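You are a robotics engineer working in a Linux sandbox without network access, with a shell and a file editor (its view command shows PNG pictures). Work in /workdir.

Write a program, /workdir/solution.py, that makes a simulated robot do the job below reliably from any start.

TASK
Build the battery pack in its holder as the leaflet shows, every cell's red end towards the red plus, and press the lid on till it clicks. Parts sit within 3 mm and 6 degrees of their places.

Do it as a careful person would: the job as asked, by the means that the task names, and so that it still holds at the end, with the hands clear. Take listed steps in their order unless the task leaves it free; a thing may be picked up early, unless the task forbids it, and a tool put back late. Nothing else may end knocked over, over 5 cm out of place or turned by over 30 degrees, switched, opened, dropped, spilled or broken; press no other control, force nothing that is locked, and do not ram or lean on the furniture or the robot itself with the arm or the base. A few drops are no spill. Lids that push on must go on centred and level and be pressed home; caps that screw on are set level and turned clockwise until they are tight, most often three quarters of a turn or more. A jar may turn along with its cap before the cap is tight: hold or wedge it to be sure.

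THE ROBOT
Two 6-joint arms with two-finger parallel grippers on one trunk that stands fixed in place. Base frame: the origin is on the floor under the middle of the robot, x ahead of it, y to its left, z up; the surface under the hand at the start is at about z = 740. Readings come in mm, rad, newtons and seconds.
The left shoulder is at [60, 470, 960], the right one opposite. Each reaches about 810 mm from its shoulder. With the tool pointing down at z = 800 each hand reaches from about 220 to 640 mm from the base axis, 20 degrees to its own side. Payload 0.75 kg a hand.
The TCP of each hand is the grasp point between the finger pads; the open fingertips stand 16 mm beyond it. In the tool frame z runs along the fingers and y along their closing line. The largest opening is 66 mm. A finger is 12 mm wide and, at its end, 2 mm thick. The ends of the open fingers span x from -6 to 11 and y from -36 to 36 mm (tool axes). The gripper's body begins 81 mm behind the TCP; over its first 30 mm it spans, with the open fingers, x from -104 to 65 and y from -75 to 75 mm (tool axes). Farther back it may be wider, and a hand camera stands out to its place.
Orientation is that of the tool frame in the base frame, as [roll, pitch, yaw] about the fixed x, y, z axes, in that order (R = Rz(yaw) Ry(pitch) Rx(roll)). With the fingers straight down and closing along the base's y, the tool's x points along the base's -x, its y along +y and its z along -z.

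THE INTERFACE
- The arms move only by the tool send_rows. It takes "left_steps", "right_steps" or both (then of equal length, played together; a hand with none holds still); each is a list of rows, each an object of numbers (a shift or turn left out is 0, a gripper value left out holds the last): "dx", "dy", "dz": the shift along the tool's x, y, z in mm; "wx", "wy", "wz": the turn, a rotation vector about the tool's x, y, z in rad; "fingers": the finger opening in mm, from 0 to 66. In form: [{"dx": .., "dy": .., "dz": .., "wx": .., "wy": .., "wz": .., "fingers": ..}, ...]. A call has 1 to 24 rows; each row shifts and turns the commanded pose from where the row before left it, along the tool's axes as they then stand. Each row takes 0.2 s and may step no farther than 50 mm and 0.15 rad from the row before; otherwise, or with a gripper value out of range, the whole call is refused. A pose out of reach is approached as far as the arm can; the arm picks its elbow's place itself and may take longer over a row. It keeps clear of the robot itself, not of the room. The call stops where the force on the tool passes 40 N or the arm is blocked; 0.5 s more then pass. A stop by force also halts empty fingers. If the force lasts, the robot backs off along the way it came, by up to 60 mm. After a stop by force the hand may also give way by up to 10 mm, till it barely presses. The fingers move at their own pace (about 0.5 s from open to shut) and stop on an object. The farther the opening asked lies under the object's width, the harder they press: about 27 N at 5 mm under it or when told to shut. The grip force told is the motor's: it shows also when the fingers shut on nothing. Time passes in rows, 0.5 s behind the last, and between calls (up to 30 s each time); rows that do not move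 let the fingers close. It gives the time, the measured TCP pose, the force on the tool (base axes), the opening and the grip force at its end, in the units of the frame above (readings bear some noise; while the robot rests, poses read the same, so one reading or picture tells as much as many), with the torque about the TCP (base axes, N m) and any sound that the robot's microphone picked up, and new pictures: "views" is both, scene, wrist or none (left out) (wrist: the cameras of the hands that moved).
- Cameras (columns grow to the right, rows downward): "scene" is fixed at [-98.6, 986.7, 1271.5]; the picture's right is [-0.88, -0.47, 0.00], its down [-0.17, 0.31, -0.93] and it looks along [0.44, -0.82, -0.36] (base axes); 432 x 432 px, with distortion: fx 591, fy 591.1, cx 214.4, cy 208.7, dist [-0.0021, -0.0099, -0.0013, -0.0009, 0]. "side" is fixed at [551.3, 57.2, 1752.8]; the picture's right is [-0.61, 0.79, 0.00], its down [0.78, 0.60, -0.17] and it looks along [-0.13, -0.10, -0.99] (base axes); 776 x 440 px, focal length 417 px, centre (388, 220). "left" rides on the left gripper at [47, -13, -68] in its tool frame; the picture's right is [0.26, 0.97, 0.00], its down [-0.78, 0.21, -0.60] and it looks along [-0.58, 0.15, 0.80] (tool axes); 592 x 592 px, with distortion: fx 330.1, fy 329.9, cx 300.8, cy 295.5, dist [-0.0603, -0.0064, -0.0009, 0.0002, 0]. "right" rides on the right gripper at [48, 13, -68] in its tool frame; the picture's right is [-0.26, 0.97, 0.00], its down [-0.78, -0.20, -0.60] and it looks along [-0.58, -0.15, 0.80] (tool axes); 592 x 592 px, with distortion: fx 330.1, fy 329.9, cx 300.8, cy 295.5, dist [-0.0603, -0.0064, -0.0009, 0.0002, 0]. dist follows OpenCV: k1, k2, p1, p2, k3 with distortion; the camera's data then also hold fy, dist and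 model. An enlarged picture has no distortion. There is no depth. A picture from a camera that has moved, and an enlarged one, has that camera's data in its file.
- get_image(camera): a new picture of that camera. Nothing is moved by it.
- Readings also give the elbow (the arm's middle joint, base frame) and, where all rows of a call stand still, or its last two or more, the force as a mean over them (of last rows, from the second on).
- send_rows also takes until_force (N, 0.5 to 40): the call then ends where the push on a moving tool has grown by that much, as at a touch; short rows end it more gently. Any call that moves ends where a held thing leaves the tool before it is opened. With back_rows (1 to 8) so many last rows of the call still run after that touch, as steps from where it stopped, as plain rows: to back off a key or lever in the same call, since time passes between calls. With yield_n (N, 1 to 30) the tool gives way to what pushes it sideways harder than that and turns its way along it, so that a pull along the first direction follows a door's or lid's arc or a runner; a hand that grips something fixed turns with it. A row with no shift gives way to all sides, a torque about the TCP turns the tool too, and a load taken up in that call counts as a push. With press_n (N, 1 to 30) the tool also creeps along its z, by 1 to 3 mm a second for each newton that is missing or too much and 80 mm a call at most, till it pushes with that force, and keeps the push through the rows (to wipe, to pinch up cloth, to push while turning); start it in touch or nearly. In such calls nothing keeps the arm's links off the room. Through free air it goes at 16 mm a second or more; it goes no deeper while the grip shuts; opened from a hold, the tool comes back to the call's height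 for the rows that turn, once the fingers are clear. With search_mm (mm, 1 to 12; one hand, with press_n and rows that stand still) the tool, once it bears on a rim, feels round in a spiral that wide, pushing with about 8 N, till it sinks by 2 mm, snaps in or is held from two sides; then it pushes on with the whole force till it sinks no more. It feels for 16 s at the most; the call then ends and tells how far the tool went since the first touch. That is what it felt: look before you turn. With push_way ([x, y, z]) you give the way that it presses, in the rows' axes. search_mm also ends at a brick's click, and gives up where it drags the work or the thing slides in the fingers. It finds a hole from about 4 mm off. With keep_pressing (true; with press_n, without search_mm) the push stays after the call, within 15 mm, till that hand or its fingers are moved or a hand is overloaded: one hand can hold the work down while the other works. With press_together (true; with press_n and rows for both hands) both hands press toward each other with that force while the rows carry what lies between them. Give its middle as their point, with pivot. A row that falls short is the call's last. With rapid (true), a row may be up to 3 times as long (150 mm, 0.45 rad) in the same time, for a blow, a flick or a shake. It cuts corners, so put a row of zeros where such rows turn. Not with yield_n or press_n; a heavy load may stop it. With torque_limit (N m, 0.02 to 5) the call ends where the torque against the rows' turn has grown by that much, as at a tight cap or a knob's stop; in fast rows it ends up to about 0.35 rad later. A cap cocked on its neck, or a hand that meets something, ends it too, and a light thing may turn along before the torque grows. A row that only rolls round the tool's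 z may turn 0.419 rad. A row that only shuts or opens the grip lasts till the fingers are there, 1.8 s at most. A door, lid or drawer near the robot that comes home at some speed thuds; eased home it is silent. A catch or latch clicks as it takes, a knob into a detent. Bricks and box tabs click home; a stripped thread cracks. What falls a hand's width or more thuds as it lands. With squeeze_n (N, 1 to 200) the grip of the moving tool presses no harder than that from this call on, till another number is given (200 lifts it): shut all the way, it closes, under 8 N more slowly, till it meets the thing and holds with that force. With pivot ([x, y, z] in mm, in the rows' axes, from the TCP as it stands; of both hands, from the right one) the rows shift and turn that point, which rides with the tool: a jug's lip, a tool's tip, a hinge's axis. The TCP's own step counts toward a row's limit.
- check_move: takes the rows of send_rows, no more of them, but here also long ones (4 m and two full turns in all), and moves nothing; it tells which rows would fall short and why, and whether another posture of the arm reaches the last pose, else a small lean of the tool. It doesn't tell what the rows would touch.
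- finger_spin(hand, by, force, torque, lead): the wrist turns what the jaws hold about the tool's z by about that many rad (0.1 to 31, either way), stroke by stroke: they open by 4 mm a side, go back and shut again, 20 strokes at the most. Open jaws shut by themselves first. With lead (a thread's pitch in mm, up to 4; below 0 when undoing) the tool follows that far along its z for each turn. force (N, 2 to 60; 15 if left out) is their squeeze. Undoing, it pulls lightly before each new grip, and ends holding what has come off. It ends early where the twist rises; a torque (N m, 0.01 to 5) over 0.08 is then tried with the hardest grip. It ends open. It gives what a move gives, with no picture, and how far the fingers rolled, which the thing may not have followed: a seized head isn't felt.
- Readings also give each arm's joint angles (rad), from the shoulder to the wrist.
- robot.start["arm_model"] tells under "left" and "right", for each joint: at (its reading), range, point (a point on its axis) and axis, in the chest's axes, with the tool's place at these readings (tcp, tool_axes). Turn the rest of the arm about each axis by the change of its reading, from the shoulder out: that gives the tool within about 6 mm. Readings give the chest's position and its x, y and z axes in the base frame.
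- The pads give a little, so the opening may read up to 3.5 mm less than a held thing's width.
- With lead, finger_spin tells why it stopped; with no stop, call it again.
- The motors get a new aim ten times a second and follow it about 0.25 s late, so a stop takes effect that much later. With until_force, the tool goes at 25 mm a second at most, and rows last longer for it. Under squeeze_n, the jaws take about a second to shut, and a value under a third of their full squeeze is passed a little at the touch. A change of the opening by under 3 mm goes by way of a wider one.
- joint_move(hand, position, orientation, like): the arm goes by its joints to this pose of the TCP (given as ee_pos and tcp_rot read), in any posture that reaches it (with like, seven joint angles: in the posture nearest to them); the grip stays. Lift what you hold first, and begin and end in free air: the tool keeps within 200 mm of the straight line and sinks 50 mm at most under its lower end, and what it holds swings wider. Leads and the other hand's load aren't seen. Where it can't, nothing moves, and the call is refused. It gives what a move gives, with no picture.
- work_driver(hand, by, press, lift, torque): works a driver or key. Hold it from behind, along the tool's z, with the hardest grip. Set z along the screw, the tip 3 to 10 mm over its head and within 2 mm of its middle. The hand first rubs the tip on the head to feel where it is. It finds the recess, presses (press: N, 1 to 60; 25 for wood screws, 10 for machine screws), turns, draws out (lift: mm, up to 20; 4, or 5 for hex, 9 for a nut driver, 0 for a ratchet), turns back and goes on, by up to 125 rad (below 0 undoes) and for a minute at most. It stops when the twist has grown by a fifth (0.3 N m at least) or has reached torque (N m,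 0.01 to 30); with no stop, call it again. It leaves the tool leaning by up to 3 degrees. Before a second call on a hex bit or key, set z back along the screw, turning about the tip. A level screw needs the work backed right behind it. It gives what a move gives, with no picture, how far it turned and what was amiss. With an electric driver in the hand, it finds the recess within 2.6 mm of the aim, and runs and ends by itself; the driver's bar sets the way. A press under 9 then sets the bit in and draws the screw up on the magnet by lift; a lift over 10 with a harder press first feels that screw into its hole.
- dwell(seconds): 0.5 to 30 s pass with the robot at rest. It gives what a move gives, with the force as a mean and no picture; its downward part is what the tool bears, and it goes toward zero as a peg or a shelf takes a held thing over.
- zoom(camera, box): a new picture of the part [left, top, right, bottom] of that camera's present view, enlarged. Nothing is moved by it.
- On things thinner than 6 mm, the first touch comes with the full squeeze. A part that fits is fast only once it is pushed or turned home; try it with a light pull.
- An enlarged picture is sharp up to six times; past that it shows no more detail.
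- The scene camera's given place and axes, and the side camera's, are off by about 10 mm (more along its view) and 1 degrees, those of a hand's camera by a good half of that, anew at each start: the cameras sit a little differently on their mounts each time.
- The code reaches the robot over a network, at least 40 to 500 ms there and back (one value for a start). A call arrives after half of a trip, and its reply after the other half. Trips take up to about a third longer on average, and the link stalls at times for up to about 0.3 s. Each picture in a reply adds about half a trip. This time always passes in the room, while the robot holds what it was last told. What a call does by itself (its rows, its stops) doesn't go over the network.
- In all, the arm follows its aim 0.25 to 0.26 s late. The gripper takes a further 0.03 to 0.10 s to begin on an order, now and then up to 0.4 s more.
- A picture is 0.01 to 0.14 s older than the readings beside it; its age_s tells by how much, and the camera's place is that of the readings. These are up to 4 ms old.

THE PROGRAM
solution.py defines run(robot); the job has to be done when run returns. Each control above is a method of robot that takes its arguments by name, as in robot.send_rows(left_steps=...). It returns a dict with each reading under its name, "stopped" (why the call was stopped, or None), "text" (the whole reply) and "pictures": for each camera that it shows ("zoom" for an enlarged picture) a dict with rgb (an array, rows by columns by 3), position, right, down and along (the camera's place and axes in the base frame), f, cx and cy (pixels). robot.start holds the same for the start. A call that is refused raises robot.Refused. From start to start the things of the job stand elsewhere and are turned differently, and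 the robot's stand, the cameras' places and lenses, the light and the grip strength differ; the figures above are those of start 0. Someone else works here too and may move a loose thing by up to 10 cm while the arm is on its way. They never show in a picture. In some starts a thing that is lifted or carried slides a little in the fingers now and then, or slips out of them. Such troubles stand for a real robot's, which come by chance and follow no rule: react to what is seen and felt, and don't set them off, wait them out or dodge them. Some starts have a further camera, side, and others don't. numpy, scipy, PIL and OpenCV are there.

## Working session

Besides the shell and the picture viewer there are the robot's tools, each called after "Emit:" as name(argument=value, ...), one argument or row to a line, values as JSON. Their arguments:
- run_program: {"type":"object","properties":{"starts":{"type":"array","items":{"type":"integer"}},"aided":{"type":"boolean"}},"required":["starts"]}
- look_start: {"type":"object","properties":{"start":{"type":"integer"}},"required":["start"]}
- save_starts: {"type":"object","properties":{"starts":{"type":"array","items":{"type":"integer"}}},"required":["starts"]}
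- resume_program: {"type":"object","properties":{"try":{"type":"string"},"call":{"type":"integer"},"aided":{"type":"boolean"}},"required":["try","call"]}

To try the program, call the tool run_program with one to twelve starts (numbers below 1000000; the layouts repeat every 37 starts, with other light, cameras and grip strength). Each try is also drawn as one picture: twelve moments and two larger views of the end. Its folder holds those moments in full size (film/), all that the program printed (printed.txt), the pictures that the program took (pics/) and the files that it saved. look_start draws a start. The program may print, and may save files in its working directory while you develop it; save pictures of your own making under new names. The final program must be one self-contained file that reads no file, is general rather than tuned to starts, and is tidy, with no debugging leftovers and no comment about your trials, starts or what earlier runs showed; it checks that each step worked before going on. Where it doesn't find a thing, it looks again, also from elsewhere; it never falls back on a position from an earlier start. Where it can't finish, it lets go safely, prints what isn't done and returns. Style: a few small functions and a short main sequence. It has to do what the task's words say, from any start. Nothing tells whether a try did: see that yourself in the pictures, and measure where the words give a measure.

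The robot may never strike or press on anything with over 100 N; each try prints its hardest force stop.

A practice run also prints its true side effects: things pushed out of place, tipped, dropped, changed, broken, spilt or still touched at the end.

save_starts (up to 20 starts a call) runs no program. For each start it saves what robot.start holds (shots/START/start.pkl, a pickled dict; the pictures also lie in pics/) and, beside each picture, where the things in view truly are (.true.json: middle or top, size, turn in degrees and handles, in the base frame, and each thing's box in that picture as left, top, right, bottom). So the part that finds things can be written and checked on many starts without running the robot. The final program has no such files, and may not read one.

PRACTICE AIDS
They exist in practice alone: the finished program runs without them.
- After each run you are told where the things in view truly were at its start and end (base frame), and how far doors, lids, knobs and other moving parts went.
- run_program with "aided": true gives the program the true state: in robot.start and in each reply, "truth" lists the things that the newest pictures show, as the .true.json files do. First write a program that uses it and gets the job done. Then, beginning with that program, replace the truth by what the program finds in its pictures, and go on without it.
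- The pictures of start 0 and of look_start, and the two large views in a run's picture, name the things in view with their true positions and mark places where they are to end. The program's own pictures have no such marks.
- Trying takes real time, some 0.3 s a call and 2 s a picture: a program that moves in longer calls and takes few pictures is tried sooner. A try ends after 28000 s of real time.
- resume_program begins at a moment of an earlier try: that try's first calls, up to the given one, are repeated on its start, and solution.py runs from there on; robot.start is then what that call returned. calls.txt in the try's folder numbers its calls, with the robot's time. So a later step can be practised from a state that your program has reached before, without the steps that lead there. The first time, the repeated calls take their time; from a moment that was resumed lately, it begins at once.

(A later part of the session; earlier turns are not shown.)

```bash
cd /workdir && wc -l src/*.py && cat mk.sh && cat src/a_math.py src/b_shapes.py
```

```text
   97 src/a_math.py
  154 src/b_shapes.py
  242 src/c_sight.py
  109 src/d_world.py
   78 src/e_kin.py
  195 src/f_arm.py
   61 src/f_world.py
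  253 src/g_look.py
   98 src/h_plan.py
  258 src/i_hands.py
   31 src/j_main.py
 1576 total
#!/bin/bash
# mk.sh [devmain.py [upto [checkpoint]]] : dev build with that main; without argument the final build
cd /workdir
if [ -n "$1" ]; then (cat src/*.py devlog.py; echo "UPTO = ${2:-99}; RESUME = '$3'"; cat $1) > solution.py; else cat src/*.py | grep -v '# dev$' > solution.py; fi
python -c "import ast;ast.parse(open('solution.py').read())"
"""Builds the battery pack: shell, plates, electronics, cells and lid.

The hand cameras match the known shapes of the parts against their pictures.
One Kalman filter holds where the parts are and how far the arms read wrong.
A planner chooses hand, grip and lean, and puts a part down on the way where
no single grip reaches both ends. Units are mm, rad and newtons.
"""
import collections
import functools
import itertools

import cv2
import numpy as np
from scipy.linalg import block_diag
from scipy.ndimage import maximum_filter1d
from scipy.spatial import ConvexHull
from scipy.spatial.transform import Rotation

TABLE = 740.0
DEG = np.pi / 180


class Trouble(Exception):
    """A step that could not be done."""


class Setback(Trouble):
    """A step that went wrong but can be begun again."""


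# ---------------------------------------------------------------- poses

def spin(axis, angle):
    """Rotation matrices about the x, y or z axis (0, 1, 2)."""
    i, j = (axis + 1) % 3, (axis + 2) % 3
    turn = np.zeros(np.shape(angle) + (3, 3))
    turn[..., axis, axis] = 1
    turn[..., i, i] = turn[..., j, j] = np.cos(angle)
    turn[..., j, i] = np.sin(angle)
    turn[..., i, j] = -np.sin(angle)
    return turn


def rigid(turn, place):
    frame = np.zeros(np.shape(turn)[:-2] + (4, 4))
    frame[..., :3, :3], frame[..., :3, 3], frame[..., 3, 3] = turn, place, 1
    return frame


def pose(x=0, y=0, z=0, yaw=0.0, pitch=0.0, roll=0.0):
    return rigid(spin(2, yaw) @ spin(1, pitch) @ spin(0, roll), (x, y, z))


def nudge(twist):
    """The pose of a shift and a rotation vector."""
    return rigid(Rotation.from_rotvec(twist[3:]).as_matrix(), twist[:3])


def between(start, end):
    """The shift and rotation vector from one pose to another, in the first one's axes."""
    step = inverse(start) @ end
    return np.r_[step[:3, 3], Rotation.from_matrix(step[:3, :3]).as_rotvec()]


def inverse(frame):
    back = frame[:3, :3].T
    return rigid(back, -back @ frame[:3, 3])


def carry(frame, points):
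    """Points in the axes of a frame, or of each of many frames, given in the axes around it."""
    if frame.ndim == 2:
        return points @ frame[:3, :3].T.copy() + frame[:3, 3]
    return points @ np.swapaxes(frame[..., :3, :3], -1, -2).copy() + frame[..., None, :3, 3]


def adjoint(frame):
    turn, out = frame[:3, :3], np.zeros((6, 6))
    out[:3, :3] = out[3:, 3:] = turn
    out[:3, 3:] = np.cross(frame[:3, 3], turn.T).T
    return out


def heading(frame):
    return np.arctan2(frame[1, 0], frame[0, 0])


def length(vectors):
    return np.linalg.norm(vectors, axis=-1)


def raised(frame, height):
    return pose(z=height) @ frame


DOWN = pose(pitch=np.pi)


# ---------------------------------------------------------------- shapes

def rectangle(x0, x1, y0, y1, z):
    return np.array([[x0, y0, z], [x1, y0, z], [x1, y1, z], [x0, y1, z]], float)


def block(x0, x1, y0, y1, z0, z1):
    return np.r_[rectangle(x0, x1, y0, y1, z0), rectangle(x0, x1, y0, y1, z1)]


def ring(x, y, z, radius, sides=12):
    angle = np.arange(sides) * 2 * np.pi / sides
    return np.c_[x + radius * np.cos(angle), y + radius * np.sin(angle), np.full(sides, z)]


def barrel(*rings):
    """Corners of a round body along x, from its (x, radius) pairs."""
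    return np.concatenate([ring(0, 0, x, radius, 24)[:, [2, 0, 1]] for x, radius in rings])


def cross(x, y, z, arm, half):
    quarter = np.array([[arm, -half, 0], [arm, half, 0], [half, half, 0]])
    return np.concatenate([quarter @ spin(2, k * np.pi / 2).T for k in range(4)]) + (x, y, z)


def sides(loop, keep=slice(None)):
    """The edges of a flat loop that runs anticlockwise as seen from outside."""
    normal = np.cross(loop, np.roll(loop, -1, 0)).sum(0)
    normals = np.broadcast_to(normal / length(normal), loop.shape)
    return np.stack([loop, np.roll(loop, -1, 0), normals], 1)[keep]


class Shape:
    """Convex solids, with the look that their outlines and edges have on the inside.

    A patch (length, width, height, look) is what stands out from above, and
    marks (points, look) tell one end from the other.
    """

    def __init__(self, solids, outlines=(), edges=(), patch=None, marks=None):
        self.solids, self.outlines, self.edges = solids, outlines, edges
        self.patch, self.marks = patch, marks
        self.faces = [np.unique(ConvexHull(s).equations.round(5), axis=0) for s in solids]
        self.low, self.high = np.concatenate(solids).min(0), np.concatenate(solids).max(0)
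        self.corners = block(*np.c_[self.low, self.high].ravel())


PITCH, LANE, RADIUS = 69.3, 22.28, 9.1
BASE, FLOOR, RIB, WALL = 8.0, 2.5, 11.6, 12.5
LID_TOP, BAR_TOP = 17.3, 27.4
TIP = np.array([3.3, 0, 16])
RISES = (0, 2, 4, 7, 10, 14, 19, 26, 35, 45, 55)
FINGER_POINTS = 4 * len(RISES)
ALONG, ACROSS = [0, 2], [1, 3]


def holder_shape():
    rims = [(-108, 108, -53.5, -47.9), (-108, 25.5, 47.9, 53.5), (67, 108, 47.9, 53.5),
            (-116.2, -110.6, -48, 48), (110.6, 116.2, -48, 48)]
    edges = [(sides(rectangle(-132, 132, -62.6, 62.6, BASE), ALONG), "blue"),
             (sides(rectangle(-140.3, 140.3, -54, 54, BASE), ACROSS), "blue"),
             (sides(cross(128.25, 0, BASE + .6, 8.1, 2.1)), "red"),
             (sides(rectangle(-130.35, -126.15, -8.1, 8.1, BASE + .6)), "dark")]
    edges += [(sides(ring(x, y, BASE + 1.6, 3.55)), "blue") for x in (-129.3, 129.3) for y in (-50, 50)]
    edges += [(sides(rectangle(*rim, BASE + 6.1), ALONG if k < 3 else ACROSS), "light")
              for k, rim in enumerate(rims)]
    solids = [block(-140.3, 140.3, -62.6, 62.6, 0, BASE)] + [block(*rim, BASE, BASE + 6.1) for rim in rims]
    return Shape(solids, [], edges, (280, 125, BASE, "beige"), (ring(128.25, 0, BASE, 1), "red"))


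def shell_shape():
    ribs = [(x - 31.7, x + 31.7, y - .6, y + .6, RIB) for x in (-PITCH, 0, PITCH) for y in (-LANE, 0)]
    walls = [(-105, 105, *y, WALL) for y in ((-44.9, -43.7), (21.5, 23.15), (43.7, 44.9))]
    ends = [(x - .4, x + .4, -44, 44, WALL) for x in (-106.8, 106.8)]
    stops = [(x - .6, x + .6, 24, 43, 10.5) for x in (-97.5, 17.2, 29.1, 63.45, 76.3, 100.6)]
    clamps = [(x - 4.1, x + 4.1, *y, 10.5) for x in (-88.7, 8.2) for y in ((24, 31), (35.9, 43))]
    cheeks = [(78, 99, *y, 10.5) for y in ((24, 26.8), (39.9, 43))]
    pluses = [(24.15 + x, y, FLOOR + .1) for x in (-PITCH, 0, PITCH) for y in LANE * np.arange(-1.5, 1)]
    edges = [(sides(rectangle(*top), keep), "light")
             for tops, keep in ((ribs + walls, ALONG), (stops + clamps, ACROSS),
                                (clamps[::2] + cheeks[:1], [2]), (clamps[1::2] + cheeks[1:], [0]))
             for top in tops]
    edges += [(sides(cross(*plus, 4.1, 1.1)), "red") for plus in pluses]
    solids = [block(-107.4, 107.4, -45.5, 45.5, 0, FLOOR), block(26.5, 65, 45.5, 52.5, 0, 5)]
    for x0, x1, y0, y1, z in ribs + walls + ends + stops + clamps + cheeks:
        solids.append(np.r_[rectangle(x0, x1, y0, y1, z),
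                            block(x0 - .7, x1 + .7, y0 - .7, y1 + .7, FLOOR, z - 1.5)])
    outline = np.r_[block(-107.6, 107.6, -45.7, 45.7, 0, WALL - 2), rectangle(-107.1, 107.1, -44.9, 44.9, WALL)]
    return Shape(solids, [(outline, "dark")], edges, (215, 91, 8, "dark"), (np.array(pluses), "red"))


def plate_shape():
    edges = [(sides(rectangle(-28, 28, -1, 1, 9), ALONG), "light"),
             (sides(rectangle(28, 31, -1.5, 1.5, 9), [0, 1, 2]), "light"),
             (sides(rectangle(-31, -28, -1.5, 1.5, 9), [0, 2, 3]), "light")]
    return Shape([block(-31, 31, -1, 1, -9, 9)], [], edges, (62, 2, 9, "light"))


def brick_shape(long, wide, high, look):
    body = block(-long / 2, long / 2, -wide / 2, wide / 2, -high / 2, high / 2)
    return Shape([body], [], [(sides(body[4:]), look)], (long, wide, high / 2, look))


def connector_shape():
    body = block(-15.1, 15.1, -9.1, 9.1, -9, 9)
    pins = [(sides(rectangle(x - .85, x + .85, -9, 9, 9.05), ACROSS), "gold") for x in 3.6 * np.arange(-3, 4)]
    return Shape([body], [(body, "blue")], pins, (32, 20, 2, "blue"))


def cell_shape():
    green = barrel((-32.5, RADIUS - .7), (-31.7, RADIUS), (20.6, RADIUS))
    red = barrel((20.6, RADIUS), (31.7, RADIUS), (32.5, RADIUS - .7))
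    cap = np.array([[x, y, 8] for x in (24, 26, 28) for y in (-4, 0, 4)])
    return Shape([barrel((-32.4, RADIUS - .1), (32.4, RADIUS - .1))], [(green, "green"), (red, "red")],
                 [], (65, 18, 0, "vivid"), (cap, "red"))


def lid_shape():
    body, bar = block(-110.5, 110.5, -47.8, 47.8, 0, LID_TOP), block(-69.4, 69.4, -6.9, 6.9, LID_TOP, BAR_TOP)
    label = np.array([[x, y, LID_TOP] for x in range(-75, 75, 2) for y in range(-38, -17, 3)])
    return Shape([body, bar], [(body, "dark")], [(sides(bar[4:]), "light")],
                 (222, 98, 9, "dark"), (label, "light"))


def finger_section(side, opening, rise):
    """The corners of a finger so far above its tip."""
    return np.array([[x, side * (opening / 2 + y), TIP[2] - rise] for x in (-1.7 - .35 * rise, 8.5 + .2 * rise)
                     for y in (.096 * rise, 1.77 + .443 * rise)])


@functools.cache
def hand_shape(opening):
    wedges, roots = [], []
    for side in (1, -1):
        wedges.append(np.r_[finger_section(side, opening, 0), finger_section(side, opening, 55)])
        back = [[x, side * (opening / 2 + y), z] for x, z, out in ((-26, -80, 40), (28, -80, 40), (27, -45, 28))
                for y in (5.5, out)]
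        roots.append(np.r_[wedges[-1][4:], back])
    return Shape(wedges + roots, [(wedge, "dark") for wedge in wedges])


def hand_points(opening):
    """Points on the fingers, the cameras and the rail, which must stay clear of things."""
    fingers = [finger_section(side, opening, rise)[1::2] for side in (1, -1) for rise in RISES]
    body = [(x, y, z) for x, z, half in ((-104, -94, 22), (-80, -88, 22), (65, -56, 30), (45, -56, 30),
                                         (70, -85, 30), (-25, -81, 75), (30, -81, 75), (-45, -200, 45), (45, -200, 45))
            for y in np.linspace(-half, half, 5)]
    return np.concatenate(fingers + [body])


SHAPES = {"holder": holder_shape(), "shell": shell_shape(), "plate": plate_shape(),
          "board": brick_shape(110, 3, 18, "green"), "connector": connector_shape(),
          "cutout": brick_shape(20.35, 10.35, 17, "white"), "cell": cell_shape(), "lid": lid_shape()}
```

```bash
cd /workdir && cat src/c_sight.py src/d_world.py
```

```text
# ---------------------------------------------------------------- pictures

BLOOM = .5


class Picture:
    """A hand camera's picture with its lens; points are in the camera's own axes."""

    def __init__(self, data):
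        self.rgb = cv2.GaussianBlur(data["rgb"].astype("f4"), (0, 0), .6)
        self.focal = np.array([data["f"], data.get("fy", data["f"])])
        self.centre = np.array([data["cx"], data["cy"]])
        self.lens = data.get("dist", np.zeros(5))
        self.size = np.array(self.rgb.shape[1::-1])

    def pixels(self, points):
        x, y = np.moveaxis(points[..., :2] / np.maximum(points[..., 2:], 1), -1, 0)
        k1, k2, p1, p2, k3 = self.lens
        r2 = np.minimum(x * x + y * y, 2.2)
        gain = 1 + r2 * (k1 + r2 * (k2 + r2 * k3))
        bent = np.stack([x * gain + 2 * p1 * x * y + p2 * (r2 + 2 * x * x),
                         y * gain + 2 * p2 * x * y + p1 * (r2 + 2 * y * y)], -1)
        return self.centre + self.focal * bent

    def shows(self, pixels, border=4):
        return ((pixels > border) & (pixels < self.size - border)).all(-1)

    def colours(self, pixels):
        flat = pixels.reshape(len(pixels), -1, 2).astype("f4")
        found = cv2.remap(self.rgb, flat, None, cv2.INTER_LINEAR, borderMode=cv2.BORDER_REPLICATE)
        return found.reshape(pixels.shape[:-1] + (3,))


def quality(rgb, look):
    """How much a colour has of a look; a step of 1 is a plain edge."""
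    total = rgb.sum(-1) + 40
    red, green, blue = np.moveaxis(rgb, -1, 0) / total
    if look in ("light", "dark"):
        return np.log(total) * (5 if look == "light" else -5)
    if look == "beige":
        return 14 * (blue - red) - 5 * np.log(.8 * np.median(total) / total).clip(0)
    if look == "vivid":
        return 14 * np.maximum(green - red, red - green - .25).clip(-.03, .15)
    if look == "white":
        return 5 * np.log(rgb[..., 2] + 15)
    return 15 * {"red": red - green, "green": green - red, "blue": blue - red, "gold": red - blue}[look]


def visible_edges(shape, place):
    """(start, end, look) of the edges that face a camera; the inside is to their left."""
    eye = inverse(place)[:3, 3]
    for edges, look in shape.edges:
        towards = eye - edges[:, 0]
        for start, end, _ in edges[(towards * edges[:, 2]).sum(1) > .12 * length(towards)]:
            yield start, end, look
    for corners, look in shape.outlines:
        seen = carry(place, corners)
        if seen[:, 2].min() > 5:
            hull = corners[ConvexHull(seen[:, :2] / seen[:, 2:]).vertices[::-1]]
            for start, end in zip(hull, np.roll(hull, -1, 0)):
                yield start, end, look


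def hidden(points, shape, place, margin):
    """Which points, given in camera axes, lie behind a shape."""
    back = inverse(place)
    eye, rays = back[:3, 3], points @ back[:3, :3].T
    behind = np.zeros(len(points), bool)
    for faces in shape.faces:
        slope = rays @ faces[:, :3].T + 1e-9
        meet = (margin - faces[:, 3] - faces[:, :3] @ eye) / slope
        enter = np.where(slope < 0, meet, 0).max(1)
        behind |= enter < np.where(slope > 0, meet, 1).min(1).clip(None, 1)
    return behind


class Strokes:
    """Short pieces of a shape's edges, with the colour steps found across each of them.

    The few pieces at the ends of a long part are worth more than those of its sides.
    """

    def __init__(self, picture, shape, place, covers, spread):
        pieces, looks = [np.zeros((0, 2, 3))], []
        step = max(5.0, length(place[:3, 3]) / 30)
        for start, end, look in visible_edges(shape, place):
            stops = np.linspace(start, end, int(length(end - start) / step) + 2)
            pieces.append(np.stack([stops[:-1], stops[1:]], 1))
            looks += [look] * (len(stops) - 1)
        pieces = np.concatenate(pieces)
        seen = carry(place, pieces)
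        ends = picture.pixels(seen)
        keep = picture.shows(ends).all(1) & (length(ends[:, 1] - ends[:, 0]) > 1.5)
        keep &= ~hidden(seen.mean(1), shape, place, -.3)
        for other, other_place, margin in covers:
            keep &= ~hidden(seen.reshape(-1, 3), other, other_place, margin).reshape(-1, 2).any(1)
        self.points, self.looks, ends = pieces[keep].mean(1), np.array(looks)[keep], ends[keep]
        self.span = ends[:, 1] - ends[:, 0]
        self.size = length(self.span).clip(None, 12) / 12
        run = abs(pieces[keep, 1] - pieces[keep, 0])
        crosswise = run[:, 0] < .5 * length(run)
        scarcity = self.size[~crosswise].sum() / (2 * self.size[crosswise].sum() + 1e-9)
        self.worth = self.size * np.where(crosswise, np.clip(scarcity, 1, 4), 1)
        self.inward = self.span[:, ::-1] * (1, -1) / length(self.span)[:, None]
        self.middle = picture.pixels(carry(place, self.points))
        moved = [picture.pixels(carry(place @ nudge(twist), self.points)) for twist in 1e-5 * np.eye(6)]
        self.slopes = np.c_[((moved - self.middle) * self.inward).sum(-1).T / 1e-5, np.ones(len(self.points))]
        if len(self.points):
            doubt = np.sqrt(((self.slopes @ spread) * self.slopes).sum(1))
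            self.find_steps(picture, np.clip(2.5 * np.quantile(doubt, .9) + 3, 4, 30))

    def find_steps(self, picture, reach, count=5):
        offsets = np.arange(-int(reach) - 2, int(reach) + 2.1, .5)
        line = self.middle[:, None] + np.linspace(-.35, .35, 5)[:, None] * self.span[:, None]
        grid = line[:, :, None] + offsets[:, None] * self.inward[:, None, None]
        profile = picture.colours(grid).mean(1)
        slope = length(np.gradient(profile, axis=1))
        before, here, after = slope[:, 2:-4], slope[:, 3:-3], slope[:, 4:-2]
        peak = (here > before) & (here >= after)
        where = offsets[3:-3] + .25 * (after - before) / np.maximum(2 * here - before - after, 1e-6)
        inner, outer = profile[:, 6:], profile[:, :-6]
        step = .3 * np.tanh(10 * length(inner - outer) / (length(inner + outer) + 40))
        for look in set(self.looks):
            rows = self.looks == look
            wanted = np.tanh(quality(inner[rows], look) - quality(outer[rows], look))
            step[rows] = np.maximum(step[rows], wanted)
        power = step * peak
        best = np.argsort(-power, axis=1)[:, :count]
        self.steps, self.power = (np.take_along_axis(a, best, 1) for a in (where * peak, power))

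    def pull(self, shifts, blur):
        """Where each stroke is drawn to, and how hard, when it stands at these shifts."""
        draw = self.power * np.exp(-.5 * ((self.steps - shifts[..., None]) / blur) ** 2) + 1e-9
        sharp = draw ** 2
        return (sharp * self.steps).sum(-1) / sharp.sum(-1), draw.max(-1)

    def settle(self, centre, spread, tries):
        """The twist that lays the strokes on colour steps best, from many beginnings."""
        root = np.linalg.cholesky(spread + 1e-12 * np.eye(7))
        slopes, base = self.slopes @ root, self.slopes @ centre
        guess = np.random.default_rng(0).normal(size=(tries, 7)) * (np.arange(tries) > 0)[:, None]
        shifts = (base + guess @ slopes.T) * (tries > 1)
        for blur in (3, 2.2, 1.6, 1.2, 1, .8, .8) if tries > 1 else (1, .8, .8):
            target, draw = self.pull(shifts, blur)
            weighted = (draw * self.worth / blur ** 2)[..., None] * slopes
            system = np.eye(7) + weighted.transpose(0, 2, 1) @ slopes
            guess = np.linalg.solve(system, weighted.transpose(0, 2, 1) @ (target - base)[..., None])[..., 0]
            shifts = base + guess @ slopes.T
        score = self.pull(shifts, .8)[1] @ self.worth - .15 * (guess ** 2).sum(1)
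        return centre + root @ guess[score.argmax()]


class Sighting:
    """A shape matched to a picture: its place in camera axes, and how well it is known.

    Beside the six numbers of the place, a seventh lets all edges lie a little inward or outward.
    """

    def __init__(self, picture, shape, place, spread, covers):
        spread = block_diag(spread, BLOOM ** 2)
        expected, window, self.support, self.amount = place, spread, 0.0, 0.0
        for tries in (120, 1, 1):
            self.place = place
            strokes = Strokes(picture, shape, place, covers, window)
            if strokes.size.sum() < 1.5:
                return
            twist = strokes.settle(np.r_[between(place, expected), 0], spread, tries)
            place, window = place @ nudge(twist[:6]), 0 * spread
        target, draw = strokes.pull(strokes.slopes @ twist, .8)
        self.amount = strokes.size.sum()
        self.support = draw @ strokes.worth / strokes.worth.sum()
        weighted = (draw * strokes.size / .8 ** 2)[:, None] * strokes.slopes
        firmness, drive = weighted.T @ strokes.slopes, weighted.T @ target
        shared = firmness[:6, 6] / (firmness[6, 6] + BLOOM ** -2)
        self.firmness, self.drive = firmness[:6, :6] - np.outer(shared, firmness[6, :6]), drive[:6] - shared * drive[6]
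        self.strokes, self.twist = strokes, twist


def right_way_round(picture, shape, place):
    """From -1 to 1: whether a shape's marks show where they should, not at the other end."""
    points, look = shape.marks
    here, there = (picture.pixels(carry(place, points * flip)) for flip in ((1, 1, 1), (-1, -1, 1)))
    both = picture.shows(here) & picture.shows(there)
    if both.any():
        ours, theirs = (quality(picture.colours(p[None, both]), look).mean() for p in (here, there))
        return np.tanh(2 * (ours - max(theirs, 1.5 if look == "red" else -np.inf)))
    for pixels, hint in ((here, .2), (there, -.2)):
        if look == "red" and picture.shows(pixels).all():
            return hint * np.sign(quality(picture.colours(pixels[None]), look).mean() - 1.5)
    return 0.0


def plan_view(picture, camera, centre, reach, grain, covers):
    """A level square around a point as seen from above, and where it is really in view."""
    steps = np.arange(-int(reach / grain), int(reach / grain) + 1) * grain
    x, y = np.meshgrid(steps, steps)
    points = carry(inverse(camera), np.stack([x, y, 0 * x], -1) + centre)
    pixels = picture.pixels(points)
    coarse = points[::4, ::4]
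    covered = np.zeros(coarse.shape[:2], bool)
    for shape, place, margin in covers:
        covered |= hidden(coarse.reshape(-1, 3), shape, place, margin).reshape(covered.shape)
    free = cv2.resize((~covered).astype("u1"), x.shape, interpolation=cv2.INTER_NEAREST) > 0
    return picture.colours(pixels), free & picture.shows(pixels) & (points[..., 2] > 30)


def patches(picture, camera, patch, centre, reach, covers, count):
    """Level poses, the best first, where a rectangle of this look stands out near a point."""
    long, wide, height, look = patch
    grain = max(1, wide / 30)
    rgb, free = plan_view(picture, camera, np.add(centre, (0, 0, height)), reach + long / 2, grain, covers)
    if free.sum() < 2 * long * wide / grain ** 2:
        return []
    values = np.zeros(free.shape, "f4")
    values[free] = quality(rgb[free], look)
    values[free] -= np.median(values[free])
    third, width, strip = (2 * int(v / grain / 2) + 1 for v in (long / 3, wide, max(3, wide / 4)))
    aside, beyond = (width + strip) // 2 + 1, (3 * third + strip) // 2 + 2
    middle, hits = (len(free) - 1) / 2, []
    for yaw in np.linspace(0, np.pi, int(np.pi * long / max(4.5, wide / 2)), endpoint=False):
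        turn = cv2.getRotationMatrix2D((middle, middle), yaw / DEG, 1)
        turned = cv2.warpAffine(values, turn, free.shape)
        inside, flank, end = (cv2.blur(turned, size) for size in ((third, width), (third, strip), (strip, width)))
        flanks = np.roll(flank, aside, 0), np.roll(flank, -aside, 0)
        inside -= .25 * (flanks[0] + flanks[1]) + .5 * np.maximum(*flanks)
        score = np.minimum(inside, np.minimum(np.roll(inside, third, 1), np.roll(inside, -third, 1)))
        end -= .5 * (np.roll(flank, aside, 0) + np.roll(flank, -aside, 0))
        score += .3 * inside - .3 * np.maximum(np.roll(end, beyond, 1), np.roll(end, -beyond, 1)).clip(0)
        for _ in range(count):
            _, best, _, (column, row) = cv2.minMaxLoc(score)
            cv2.rectangle(score, (column - 2 * third, row - aside), (column + 2 * third, row + aside), -9, -1)
            shift = spin(2, yaw) @ ((column - middle) * grain, (row - middle) * grain, 0)
            if best > .3 and length(shift) < reach:
                hits.append((best, pose(*(centre + shift), yaw)))
    kept = []
    for _, hit in sorted(hits, key=lambda hit: -hit[0]):
        apart = [abs(carry(inverse(other), hit[:3, 3])[:2]) / (long, max(wide, 12)) for other in kept]
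        if len(kept) < count and all(gap.max() > .6 for gap in apart):
            kept.append(hit)
    return kept


# ---------------------------------------------------------------- the filter

def spread_of(x, y, z, roll, pitch, yaw):
    """A covariance from deviations in mm and degrees."""
    return np.diag([x, y, z, roll * DEG, pitch * DEG, yaw * DEG]) ** 2


SHAPE_DOUBT = spread_of(.15, .15, .15, .08, .08, .08)


class Filter:
    """A Kalman filter over the small errors of all frames, six numbers for each."""

    def __init__(self):
        self.frames, self.spread = [], np.zeros((0, 0))

    def add(self, frame):
        self.frames.append(frame)
        self.spread = np.pad(self.spread, (0, 6))
        return slice(len(self.spread) - 6, len(self.spread))

    def link(self, camera, thing):
        """How the errors move a thing, in its own axes, as a camera sees it."""
        return adjoint(inverse(thing.place())) @ (thing.motion() - camera.motion())

    def doubt(self, camera, thing):
        link = self.link(camera, thing)
        return link @ self.spread @ link.T

    def weigh(self, change, spread, camera, thing, sighting):
        """A change of the errors and their spread, with one more sighting weighed in."""
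        soften = np.linalg.inv(np.eye(6) + sighting.firmness @ SHAPE_DOUBT)
        link = self.link(camera, thing)
        miss = between(sighting.place, inverse(camera.place()) @ thing.place()) + link @ change
        shared = spread @ link.T
        gain = shared @ np.linalg.inv(np.eye(6) + soften @ sighting.firmness @ link @ shared) @ soften
        spread = spread - gain @ sighting.firmness @ shared.T
        return change + gain @ (sighting.drive - sighting.firmness @ miss), (spread + spread.T) / 2

    def adjust(self, change):
        for frame in self.frames:
            frame.adjust(change[frame.slot])

    def learn(self, camera, thing, sighting):
        done = np.zeros(len(self.spread))
        for _ in range(3):
            change, spread = self.weigh(-done, self.spread, camera, thing, sighting)
            self.adjust(change)
            done += change
        self.spread = spread


class Frame:
    """A pose that rides on another frame, or on the ground where it has no parent."""

    def __init__(self, errors, parent=None, local=None, spread=0.0):
        self.errors, self.slot = errors, errors.add(self)
        self.put(parent, local, spread)

    def put(self, parent, local, spread):
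        self.parent = parent
        self.local = self.first = np.eye(4) if local is None else local
        self.errors.spread[self.slot] = self.errors.spread[:, self.slot] = 0
        self.loosen(spread)

    def loosen(self, spread):
        self.errors.spread[self.slot, self.slot] += spread

    def fade(self, keep, spread):
        """Forgets all but a share of an error that wanders about zero."""
        self.local = nudge(keep * between(np.eye(4), self.local))
        self.errors.spread[self.slot] *= keep
        self.errors.spread[:, self.slot] *= keep
        self.loosen((1 - keep ** 2) * spread)

    def adjust(self, twist):
        self.local = self.local @ nudge(twist)

    def strayed(self):
        """All that has been learned of its error."""
        return between(self.first, self.local)

    def place(self):
        return self.parent.place() @ self.local if self.parent else self.local

    def motion(self):
        """The twist, in base axes, that each error of the filter gives this frame."""
        motion = self.parent.motion() if self.parent else np.zeros((6, len(self.errors.spread)))
        motion[:, self.slot] = adjoint(self.place())
        return motion


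class Thing(Frame):
    def __init__(self, errors, kind):
        super().__init__(errors)
        self.kind, self.shape = kind, SHAPES[kind]
        self.known = self.lost = self.seated = False

    def lose(self):
        """Keeps no more than the place where the thing was last."""
        log("LOST", self.kind, fmt(self.place()))  # dev
        self.put(None, self.place(), 0)
        self.known, self.lost, self.seated = False, True, False

    def distance(self, points):
        """How far points are from the thing, as seen from above."""
        local = carry(inverse(self.place()), points)
        return length((local - local.clip(self.shape.low, self.shape.high))[..., :2])
```

```bash
cd /workdir && cat src/e_kin.py src/f_arm.py src/f_world.py
```

```text
# ---------------------------------------------------------------- the arms' build

SIDES = {"left": -1, "right": 1}
UPPER, FORE, HAND = np.array([59.5, 0, 300]), 300.0, 199.7
LOWEST = np.array([-1.6, -1.6, .56, -2.7, .25, -2.95])
HIGHEST = np.array([1.22, 1.18, 2.8, 2.7, 2.1, 2.95])


def shoulder(side):
    return np.array([60, -470.0 * side, 960])


def chain(side, joints):
    """The tool's pose, and each joint's twist in base axes."""
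    turn, place, twists = np.eye(3), shoulder(side), []
    links = (0 * UPPER, UPPER, (0, 0, FORE), 0 * UPPER, 0 * UPPER, (0, 0, HAND))
    for angle, axis, link in zip(joints, (2, 1, 1, 2, 1, 2), links):
        sense = side if axis == 2 else 1
        twists.append((place, sense * turn[:, axis]))
        turn = turn @ spin(axis, sense * angle)
        place = place + turn @ link
    points, axes = np.array(twists).transpose(1, 0, 2)
    return rigid(turn, place), np.c_[np.cross(points, axes), axes].T


def joints_for(side, tools):
    """Joint angles, elbow up, for tool poses; the elbow is past its limit where they are too far."""
    wrist = tools[..., :3, 3] - HAND * tools[..., :3, 2] - shoulder(side)
    upper, kink = length(UPPER), np.arctan2(UPPER[0], UPPER[2])
    bend = np.arccos(np.clip((length(wrist) ** 2 - upper ** 2 - FORE ** 2) / (2 * upper * FORE), -1, .96))
    swing = np.arctan2(wrist[..., 1], wrist[..., 0])
    lift = (np.arctan2(length(wrist[..., :2]), wrist[..., 2]) - kink
            - np.arctan2(FORE * np.sin(bend), upper + FORE * np.cos(bend)))
    rest = np.swapaxes(spin(2, swing) @ spin(1, lift + bend + kink), -1, -2) @ tools[..., :3, :3]
    return np.stack([side * swing, lift, bend + kink,
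                     side * np.arctan2(rest[..., 1, 2], rest[..., 0, 2]),
                     np.arccos(np.clip(rest[..., 2, 2], -1, 1)),
                     side * np.arctan2(rest[..., 2, 1], -rest[..., 2, 0])], -1)


def read_tool(reply, name):
    return rigid(Rotation.from_euler("xyz", reply[name + "_tcp_rot"]).as_matrix(), reply[name + "_ee_pos"])


def read_camera(data):
    axes = Rotation.from_matrix(np.array([data["right"], data["down"], data["along"]]).T)
    return rigid(axes.as_matrix(), data["position"])


class Joints(Frame):
    """The chain of an arm on its stand; its six errors are the offsets of the joint readings."""

    def __init__(self, errors, side, tool):
        foot = adjoint(pose(*shoulder(side)))
        stand = Frame(errors, spread=foot @ spread_of(1.5, 1.5, 1.5, .2, .55, 0) @ foot.T)
        super().__init__(errors, stand, spread=.04 ** 2 * np.eye(6))
        self.side, self.read, self.offset = side, joints_for(side, tool), np.zeros(6)

    def adjust(self, twist):
        self.offset = self.offset + twist

    def strayed(self):
        return self.offset

    def place_at(self, read):
        return self.parent.place() @ chain(self.side, read + self.offset)[0]

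    def reading_for(self, places):
        return joints_for(self.side, inverse(self.parent.place()) @ places) - self.offset

    def place(self):
        return self.place_at(self.read)

    def motion(self):
        motion = self.parent.motion()
        motion[:, self.slot] = adjoint(self.parent.place()) @ chain(self.side, self.read + self.offset)[1]
        return motion

# ---------------------------------------------------------------- moving an arm

SAG = np.array([1, 1.024, 1, 1, 1, 1])
CREEP = np.array([.04, .016, .14, .02, .08, .01])
NUDGES = rigid(np.broadcast_to(np.eye(3), (15 * 15 * 25, 3, 3)), np.mgrid[-7:8, -7:8, -20:5].reshape(3, -1).T)
WEIGHTS = np.array([1, 1, .4, 50, 50, 40])
PLAY = spread_of(.3, .3, .3, .09, .09, .09)
PINCHED = spread_of(1.8, .3, .6, 1.5, 1, .5)
BULK = np.array([[-104, 0, -94], [70, 0, -85], [0, 75, -90], [0, -75, -90], [0, 0, -HAND]])
TRUNK = 200
ROW = ("dx", "dy", "dz", "wx", "wy", "wz")


def slack(joints):
    """How far friction keeps each joint from its aim."""
    return 1e-3 * np.array([3.1, 14.2 + 12.6 * joints[1], 8.7, 2.8, 5.2, 4.2])


class Arm:
    """An arm with soft joints, which stick within some slack of their aim and creep from there."""

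    def __init__(self, world, robot, name):
        self.world, self.robot, self.name, self.side = world, robot, name, SIDES[name]
        tool = read_tool(robot.start, name)
        self.mount = inverse(tool) @ read_camera(robot.start["pictures"][name])
        self.joints = Joints(world.errors, self.side, tool)
        self.tool = Frame(world.errors, self.joints, spread=PLAY)
        self.camera = Frame(world.errors, self.tool, self.mount, spread_of(4, 4, 7, .4, .4, .4))
        self.aim, self.held, self.grips, self.parked, self.failures = self.joints.read, None, None, False, []
        self.note(robot.start)

    def note(self, reply):
        self.stands_at(read_tool(reply, self.name))
        self.reply, self.opening = reply, reply[self.name + "_opening"]
        self.tool.shape = hand_shape(round(self.opening, 1))

    def stands_at(self, tool):
        read = joints_for(self.side, tool)
        self.tool.fade(np.exp(-length(read - self.joints.read) / .8), PLAY)
        self.joints.read = read

    def solve(self, tools):
        """The joint readings at which the tool truly has these poses."""
        return self.joints.reading_for(tools @ inverse(self.tool.local))

    def strain(self, tools):
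        """A cost that grows near the joints' limits and near the trunk, and is endless past them."""
        joints = self.solve(tools)
        trunk = length(carry(tools, BULK)[..., :2]).min(-1, keepdims=True) - TRUNK
        spare = np.concatenate([np.minimum(joints - LOWEST, HIGHEST - joints), trunk / 60], -1)
        return np.where(spare.min(-1) > 0, (1 - spare / .5).clip(0) ** 2 @ (2, 2, 3, 1, 2, 1, 4), np.inf)

    def rows(self, aim):
        for count in itertools.count(1):
            poses = [chain(self.side, joints)[0] for joints in np.linspace(self.aim, aim, count + 1)]
            steps = np.array([between(*pair) for pair in itertools.pairwise(poses)])
            if length(steps[:, :3]).max() < 45 and length(steps[:, 3:]).max() < .14:
                self.aim = aim
                return [dict(zip(ROW, step)) for step in steps.round(6).tolist()]

    def send(self, rows, **options):
        """Plays rows, and tells whether they ran to their end."""
        for first in range(0, len(rows), 24):
            self.note(self.robot.send_rows(**{self.name + "_steps": rows[first:first + 24]}, **options))
            if self.reply["stopped"]:
                self.aim = self.joints.read
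                return False
        return True

    def follow(self, path, free=True):
        """Leads the joints through readings, each aim set beyond them by the slack."""
        rows, last = [], self.joints.read
        start = last  # dev
        for joints in path:
            way = np.sign(joints - last) * (abs(joints - last) > 1.5e-3)
            taut, aim = (np.where(way, (at + way * slack(at)) / SAG, self.aim) for at in (last, joints))
            if abs(taut - self.aim).max() > .008 and abs(joints - last).max() < .08:
                rows += self.rows(taut)
            rows += self.rows(aim)
            last = np.where(way, joints, last)
        ended = self.send(rows)
        log_move(self, start, last, "F", way < 0, way != 0, free)  # dev
        if ended and free:
            miss = (self.joints.read - last) * abs(way)
            self.aim = self.aim + miss - .4 * miss.clip(-.015, .015)
        return ended

    def glide(self, *goals, free=True):
        """Goes straight from pose to pose."""
        poses = []
        for start, goal in itertools.pairwise((self.tool.place(), *goals)):
            twist = between(start, goal)
            count = int(max(length(twist[:3]), 100 * length(twist[3:])) / 6) + 1
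            poses += [start @ nudge(twist * share) for share in np.linspace(0, 1, count + 1)[1:]]
        return self.follow(self.solve(np.array(poses)), free)

    def lift(self, height):
        """Goes straight up; the first stretch may still be in touch with something."""
        start = self.tool.place()
        self.glide(raised(start, 14), free=False)
        self.glide(raised(start, height))

    def shift(self, frame, goal, free=True):
        """Takes a frame on the tool to a pose close by. The aim does not turn, which would jolt the arm."""
        start, room = self.joints.read, slack(self.joints.read)
        effect = adjoint(inverse(frame.place())) @ self.joints.motion()[:, self.joints.slot] * WEIGHTS[:, None]
        aims = joints_for(self.side, NUDGES @ chain(self.side, self.aim)[0])
        pulls = aims * SAG - start
        moves = pulls - (1 - CREEP) * pulls.clip(-room, room)
        unsure = .11 * (pulls.clip(-room, room) - (self.aim * SAG - start).clip(-room, room))
        misses = moves @ effect.T - between(frame.place(), goal) * WEIGHTS
        best = (length(misses) ** 2 + unsure ** 2 @ (effect ** 2).sum(0)).argmin()
        ended = self.send(self.rows(aims[best]))
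        log_move(self, start, start + moves[best], "S", moves[best] < 0, abs(pulls[best]) > room, free, between(goal, frame.place())[:3])  # dev
        if ended and free:
            self.aim = self.aim + np.where(abs(pulls[best]) > room, .7, .3) * (self.joints.read - start - moves[best])

    def square(self, frame, goal, tolerance):
        """Comes down on a pose anew till a frame on the tool is turned like it, to within an angle."""
        for _ in range(4):
            log("square", between(frame.place(), goal) / [1, 1, 1, DEG, DEG, DEG])  # dev
            miss = between(frame.place(), goal)
            if self.reply["stopped"] or length(miss[3:] * (.3, .5, 1)) < tolerance and length(miss[:3]) < 6:
                return
            tool = goal @ inverse(frame.place()) @ self.tool.place()
            self.glide(raised(tool, 7), tool)

    def approach(self, frame, goal, tolerance):
        """Lets a frame on the tool down to a pose in short steps; gives how far off it ends sideways."""
        for _ in range(7):
            miss = frame.place()[:3, 3] - goal[:3, 3]
            if self.reply["stopped"] or miss[2] < 1.2 and (length(miss[:2]) < tolerance or miss[2] < -1.2):
                break
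            self.shift(frame, raised(goal, max(0, miss[2] - 3)))
        return length((frame.place() - goal)[:2, 3])

    def points(self):
        points = hand_points(self.opening)
        if self.held:
            points = np.r_[points, carry(self.held.local, self.held.shape.corners)]
        return points

    def route(self, goal):
        """Tool poses that lead up, over and down to a pose."""
        start, end = self.joints.read, self.solve(goal)
        route = np.linspace(start, end, int(abs(end - start).max() / .09) + 2)
        tools = np.array([self.joints.place_at(joints) for joints in route]) @ self.tool.local
        lifts = maximum_filter1d((55 - self.world.headroom(carry(tools, self.points())).min(1)).clip(0), 3)
        poses = [raised(tools[0], lift) for lift in np.arange(20, lifts[0], 20)]
        poses += [raised(tool, lift) for tool, lift in zip(tools, lifts)]
        return np.array(poses + [raised(goal, lift) for lift in np.arange(0, lifts[-1], 20)[::-1]])

    def travel(self, goal):
        self.parked = False
        for _ in range(3):
            ended = self.follow(self.solve(self.route(goal)))
            if self.held:
                self.check_hold()
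            if ended and length(between(self.tool.place(), goal)[:3]) < 15:
                return
            if not ended:
                self.lift(25)
        self.failures.append(goal)
        raise Setback("an arm is held up")

    def park(self):
        if not self.parked:
            self.travel(pose(290, -400 * self.side, 1000, .3 * self.side) @ DOWN)
            self.parked = True

    def fingers(self, opening):
        if not self.send([{"fingers": float(opening)}]):
            self.send([{"fingers": float(opening)}])

    def grasp(self, thing, grips):
        """Shuts the fingers, which turn a part square to their pads and centre it."""
        self.fingers(0)
        if self.opening > grips.width + 1:
            self.fingers(self.opening + 6)
            raise Setback(f"the fingers closed on more than the {thing.kind}")
        local = inverse(self.tool.place()) @ thing.place() @ grips.axes
        across = np.array([0, np.sign(local[1, 1]), 0])
        along = local[:3, 0] * (1, 0, 1) / length(local[::2, 0])
        turn = np.c_[along, across, np.cross(along, across)]
        pinched = rigid(turn, TIP - turn @ (carry(inverse(local), TIP) * (1, 0, 1)))
        thing.put(self.tool, pinched @ inverse(grips.axes), grips.spread(PINCHED))
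        self.held, self.grips = thing, grips
        log("grasp", thing.kind, self.opening, fmt(inverse(thing.local) @ DOWN), "was", fmt(grips.axes @ inverse(local) @ DOWN))  # dev

    def check_hold(self):
        if self.opening < self.grips.width / 2:
            thing, self.held = self.held, None
            thing.lose()
            raise Setback(f"the {thing.kind} is not in the hand")

# ---------------------------------------------------------------- the table

class World:
    """The things of the job, the two arms, and the room that is left between them."""

    def __init__(self, robot):
        self.errors = Filter()
        kinds = ["holder", "shell", "lid", "board", "connector", "cutout"] + 4 * ["plate"] + 9 * ["cell"]
        self.things = [Thing(self.errors, kind) for kind in kinds]
        self.holder, self.shell, self.lid = self.things[:3]
        self.holder.put(None, pose(500, 0, TABLE, -90 * DEG), spread_of(100, 100, .3, .03, .03, 20))
        for thing in self.things[1:]:
            thing.put(None, self.holder.local @ pose(yaw=90 * DEG * (thing.kind == "plate")), 0)
        self.arms = [Arm(self, robot, name) for name in SIDES]
        self.stands, self.bare, self.busy = [], [], self.arms[0]

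    def known(self):
        return [thing for thing in self.things if thing.known]

    def use(self, arm):
        for other in self.arms:
            if other is not arm:
                other.park()
        self.busy = arm
        return arm

    def headroom(self, points):
        """Heights over the table, over the leaflet behind the holder or the boxes beyond the tray.

        The leaflet is taken to stand close, but behind any spot where the table was seen to be bare.
        """
        back = inverse(self.holder.place())
        along, across, height = np.moveaxis(carry(back, points.reshape(-1, 3)), -1, 0)
        front = 100
        for spot in carry(back, np.reshape(self.bare, (-1, 3))):
            front = np.maximum(front, min(spot[1], 135) + 30 - .2 * abs(along - spot[0]))
        leaflet = np.minimum(1.6 * (across - front), 8 * (along + 160)).clip(0, 280)
        boxes = (8 * (along - 345)).clip(0, 80)
        return (height - np.maximum(leaflet, boxes)).reshape(points.shape[:-1])

    def clearance(self, points, ignored):
        """How far points are from the known things, up to 10 mm."""
        flat = points.reshape(-1, 3)
        x, y, z = flat.T.astype("f4", order="C")
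        gaps = np.full(len(flat), 10.0)
        for thing in self.known():
            if thing not in ignored:
                corners = carry(thing.place(), thing.shape.corners).astype("f4")
                low, high = corners.min(0) - 10, corners.max(0) + 10
                near = np.flatnonzero((z < high[2]) & (x > low[0]) & (x < high[0]) & (y > low[1]) & (y < high[1]))
                local = carry(inverse(thing.place()), flat[near]).T
                for faces in thing.shape.faces:
                    gaps[near] = np.minimum(gaps[near], (faces[:, :3] @ local + faces[:, 3:]).max(0))
        return gaps.reshape(points.shape[:-1])

    def vacant(self, place, margin):
        """Whether a thing may lie here: on the table, and not inside another."""
        middle = place[:3, 3]
        on_table = carry(inverse(self.holder.place()), middle)[1] > -250 and self.headroom(middle) > -60
        return on_table and min(thing.distance(middle) for thing in self.known()) > margin
```

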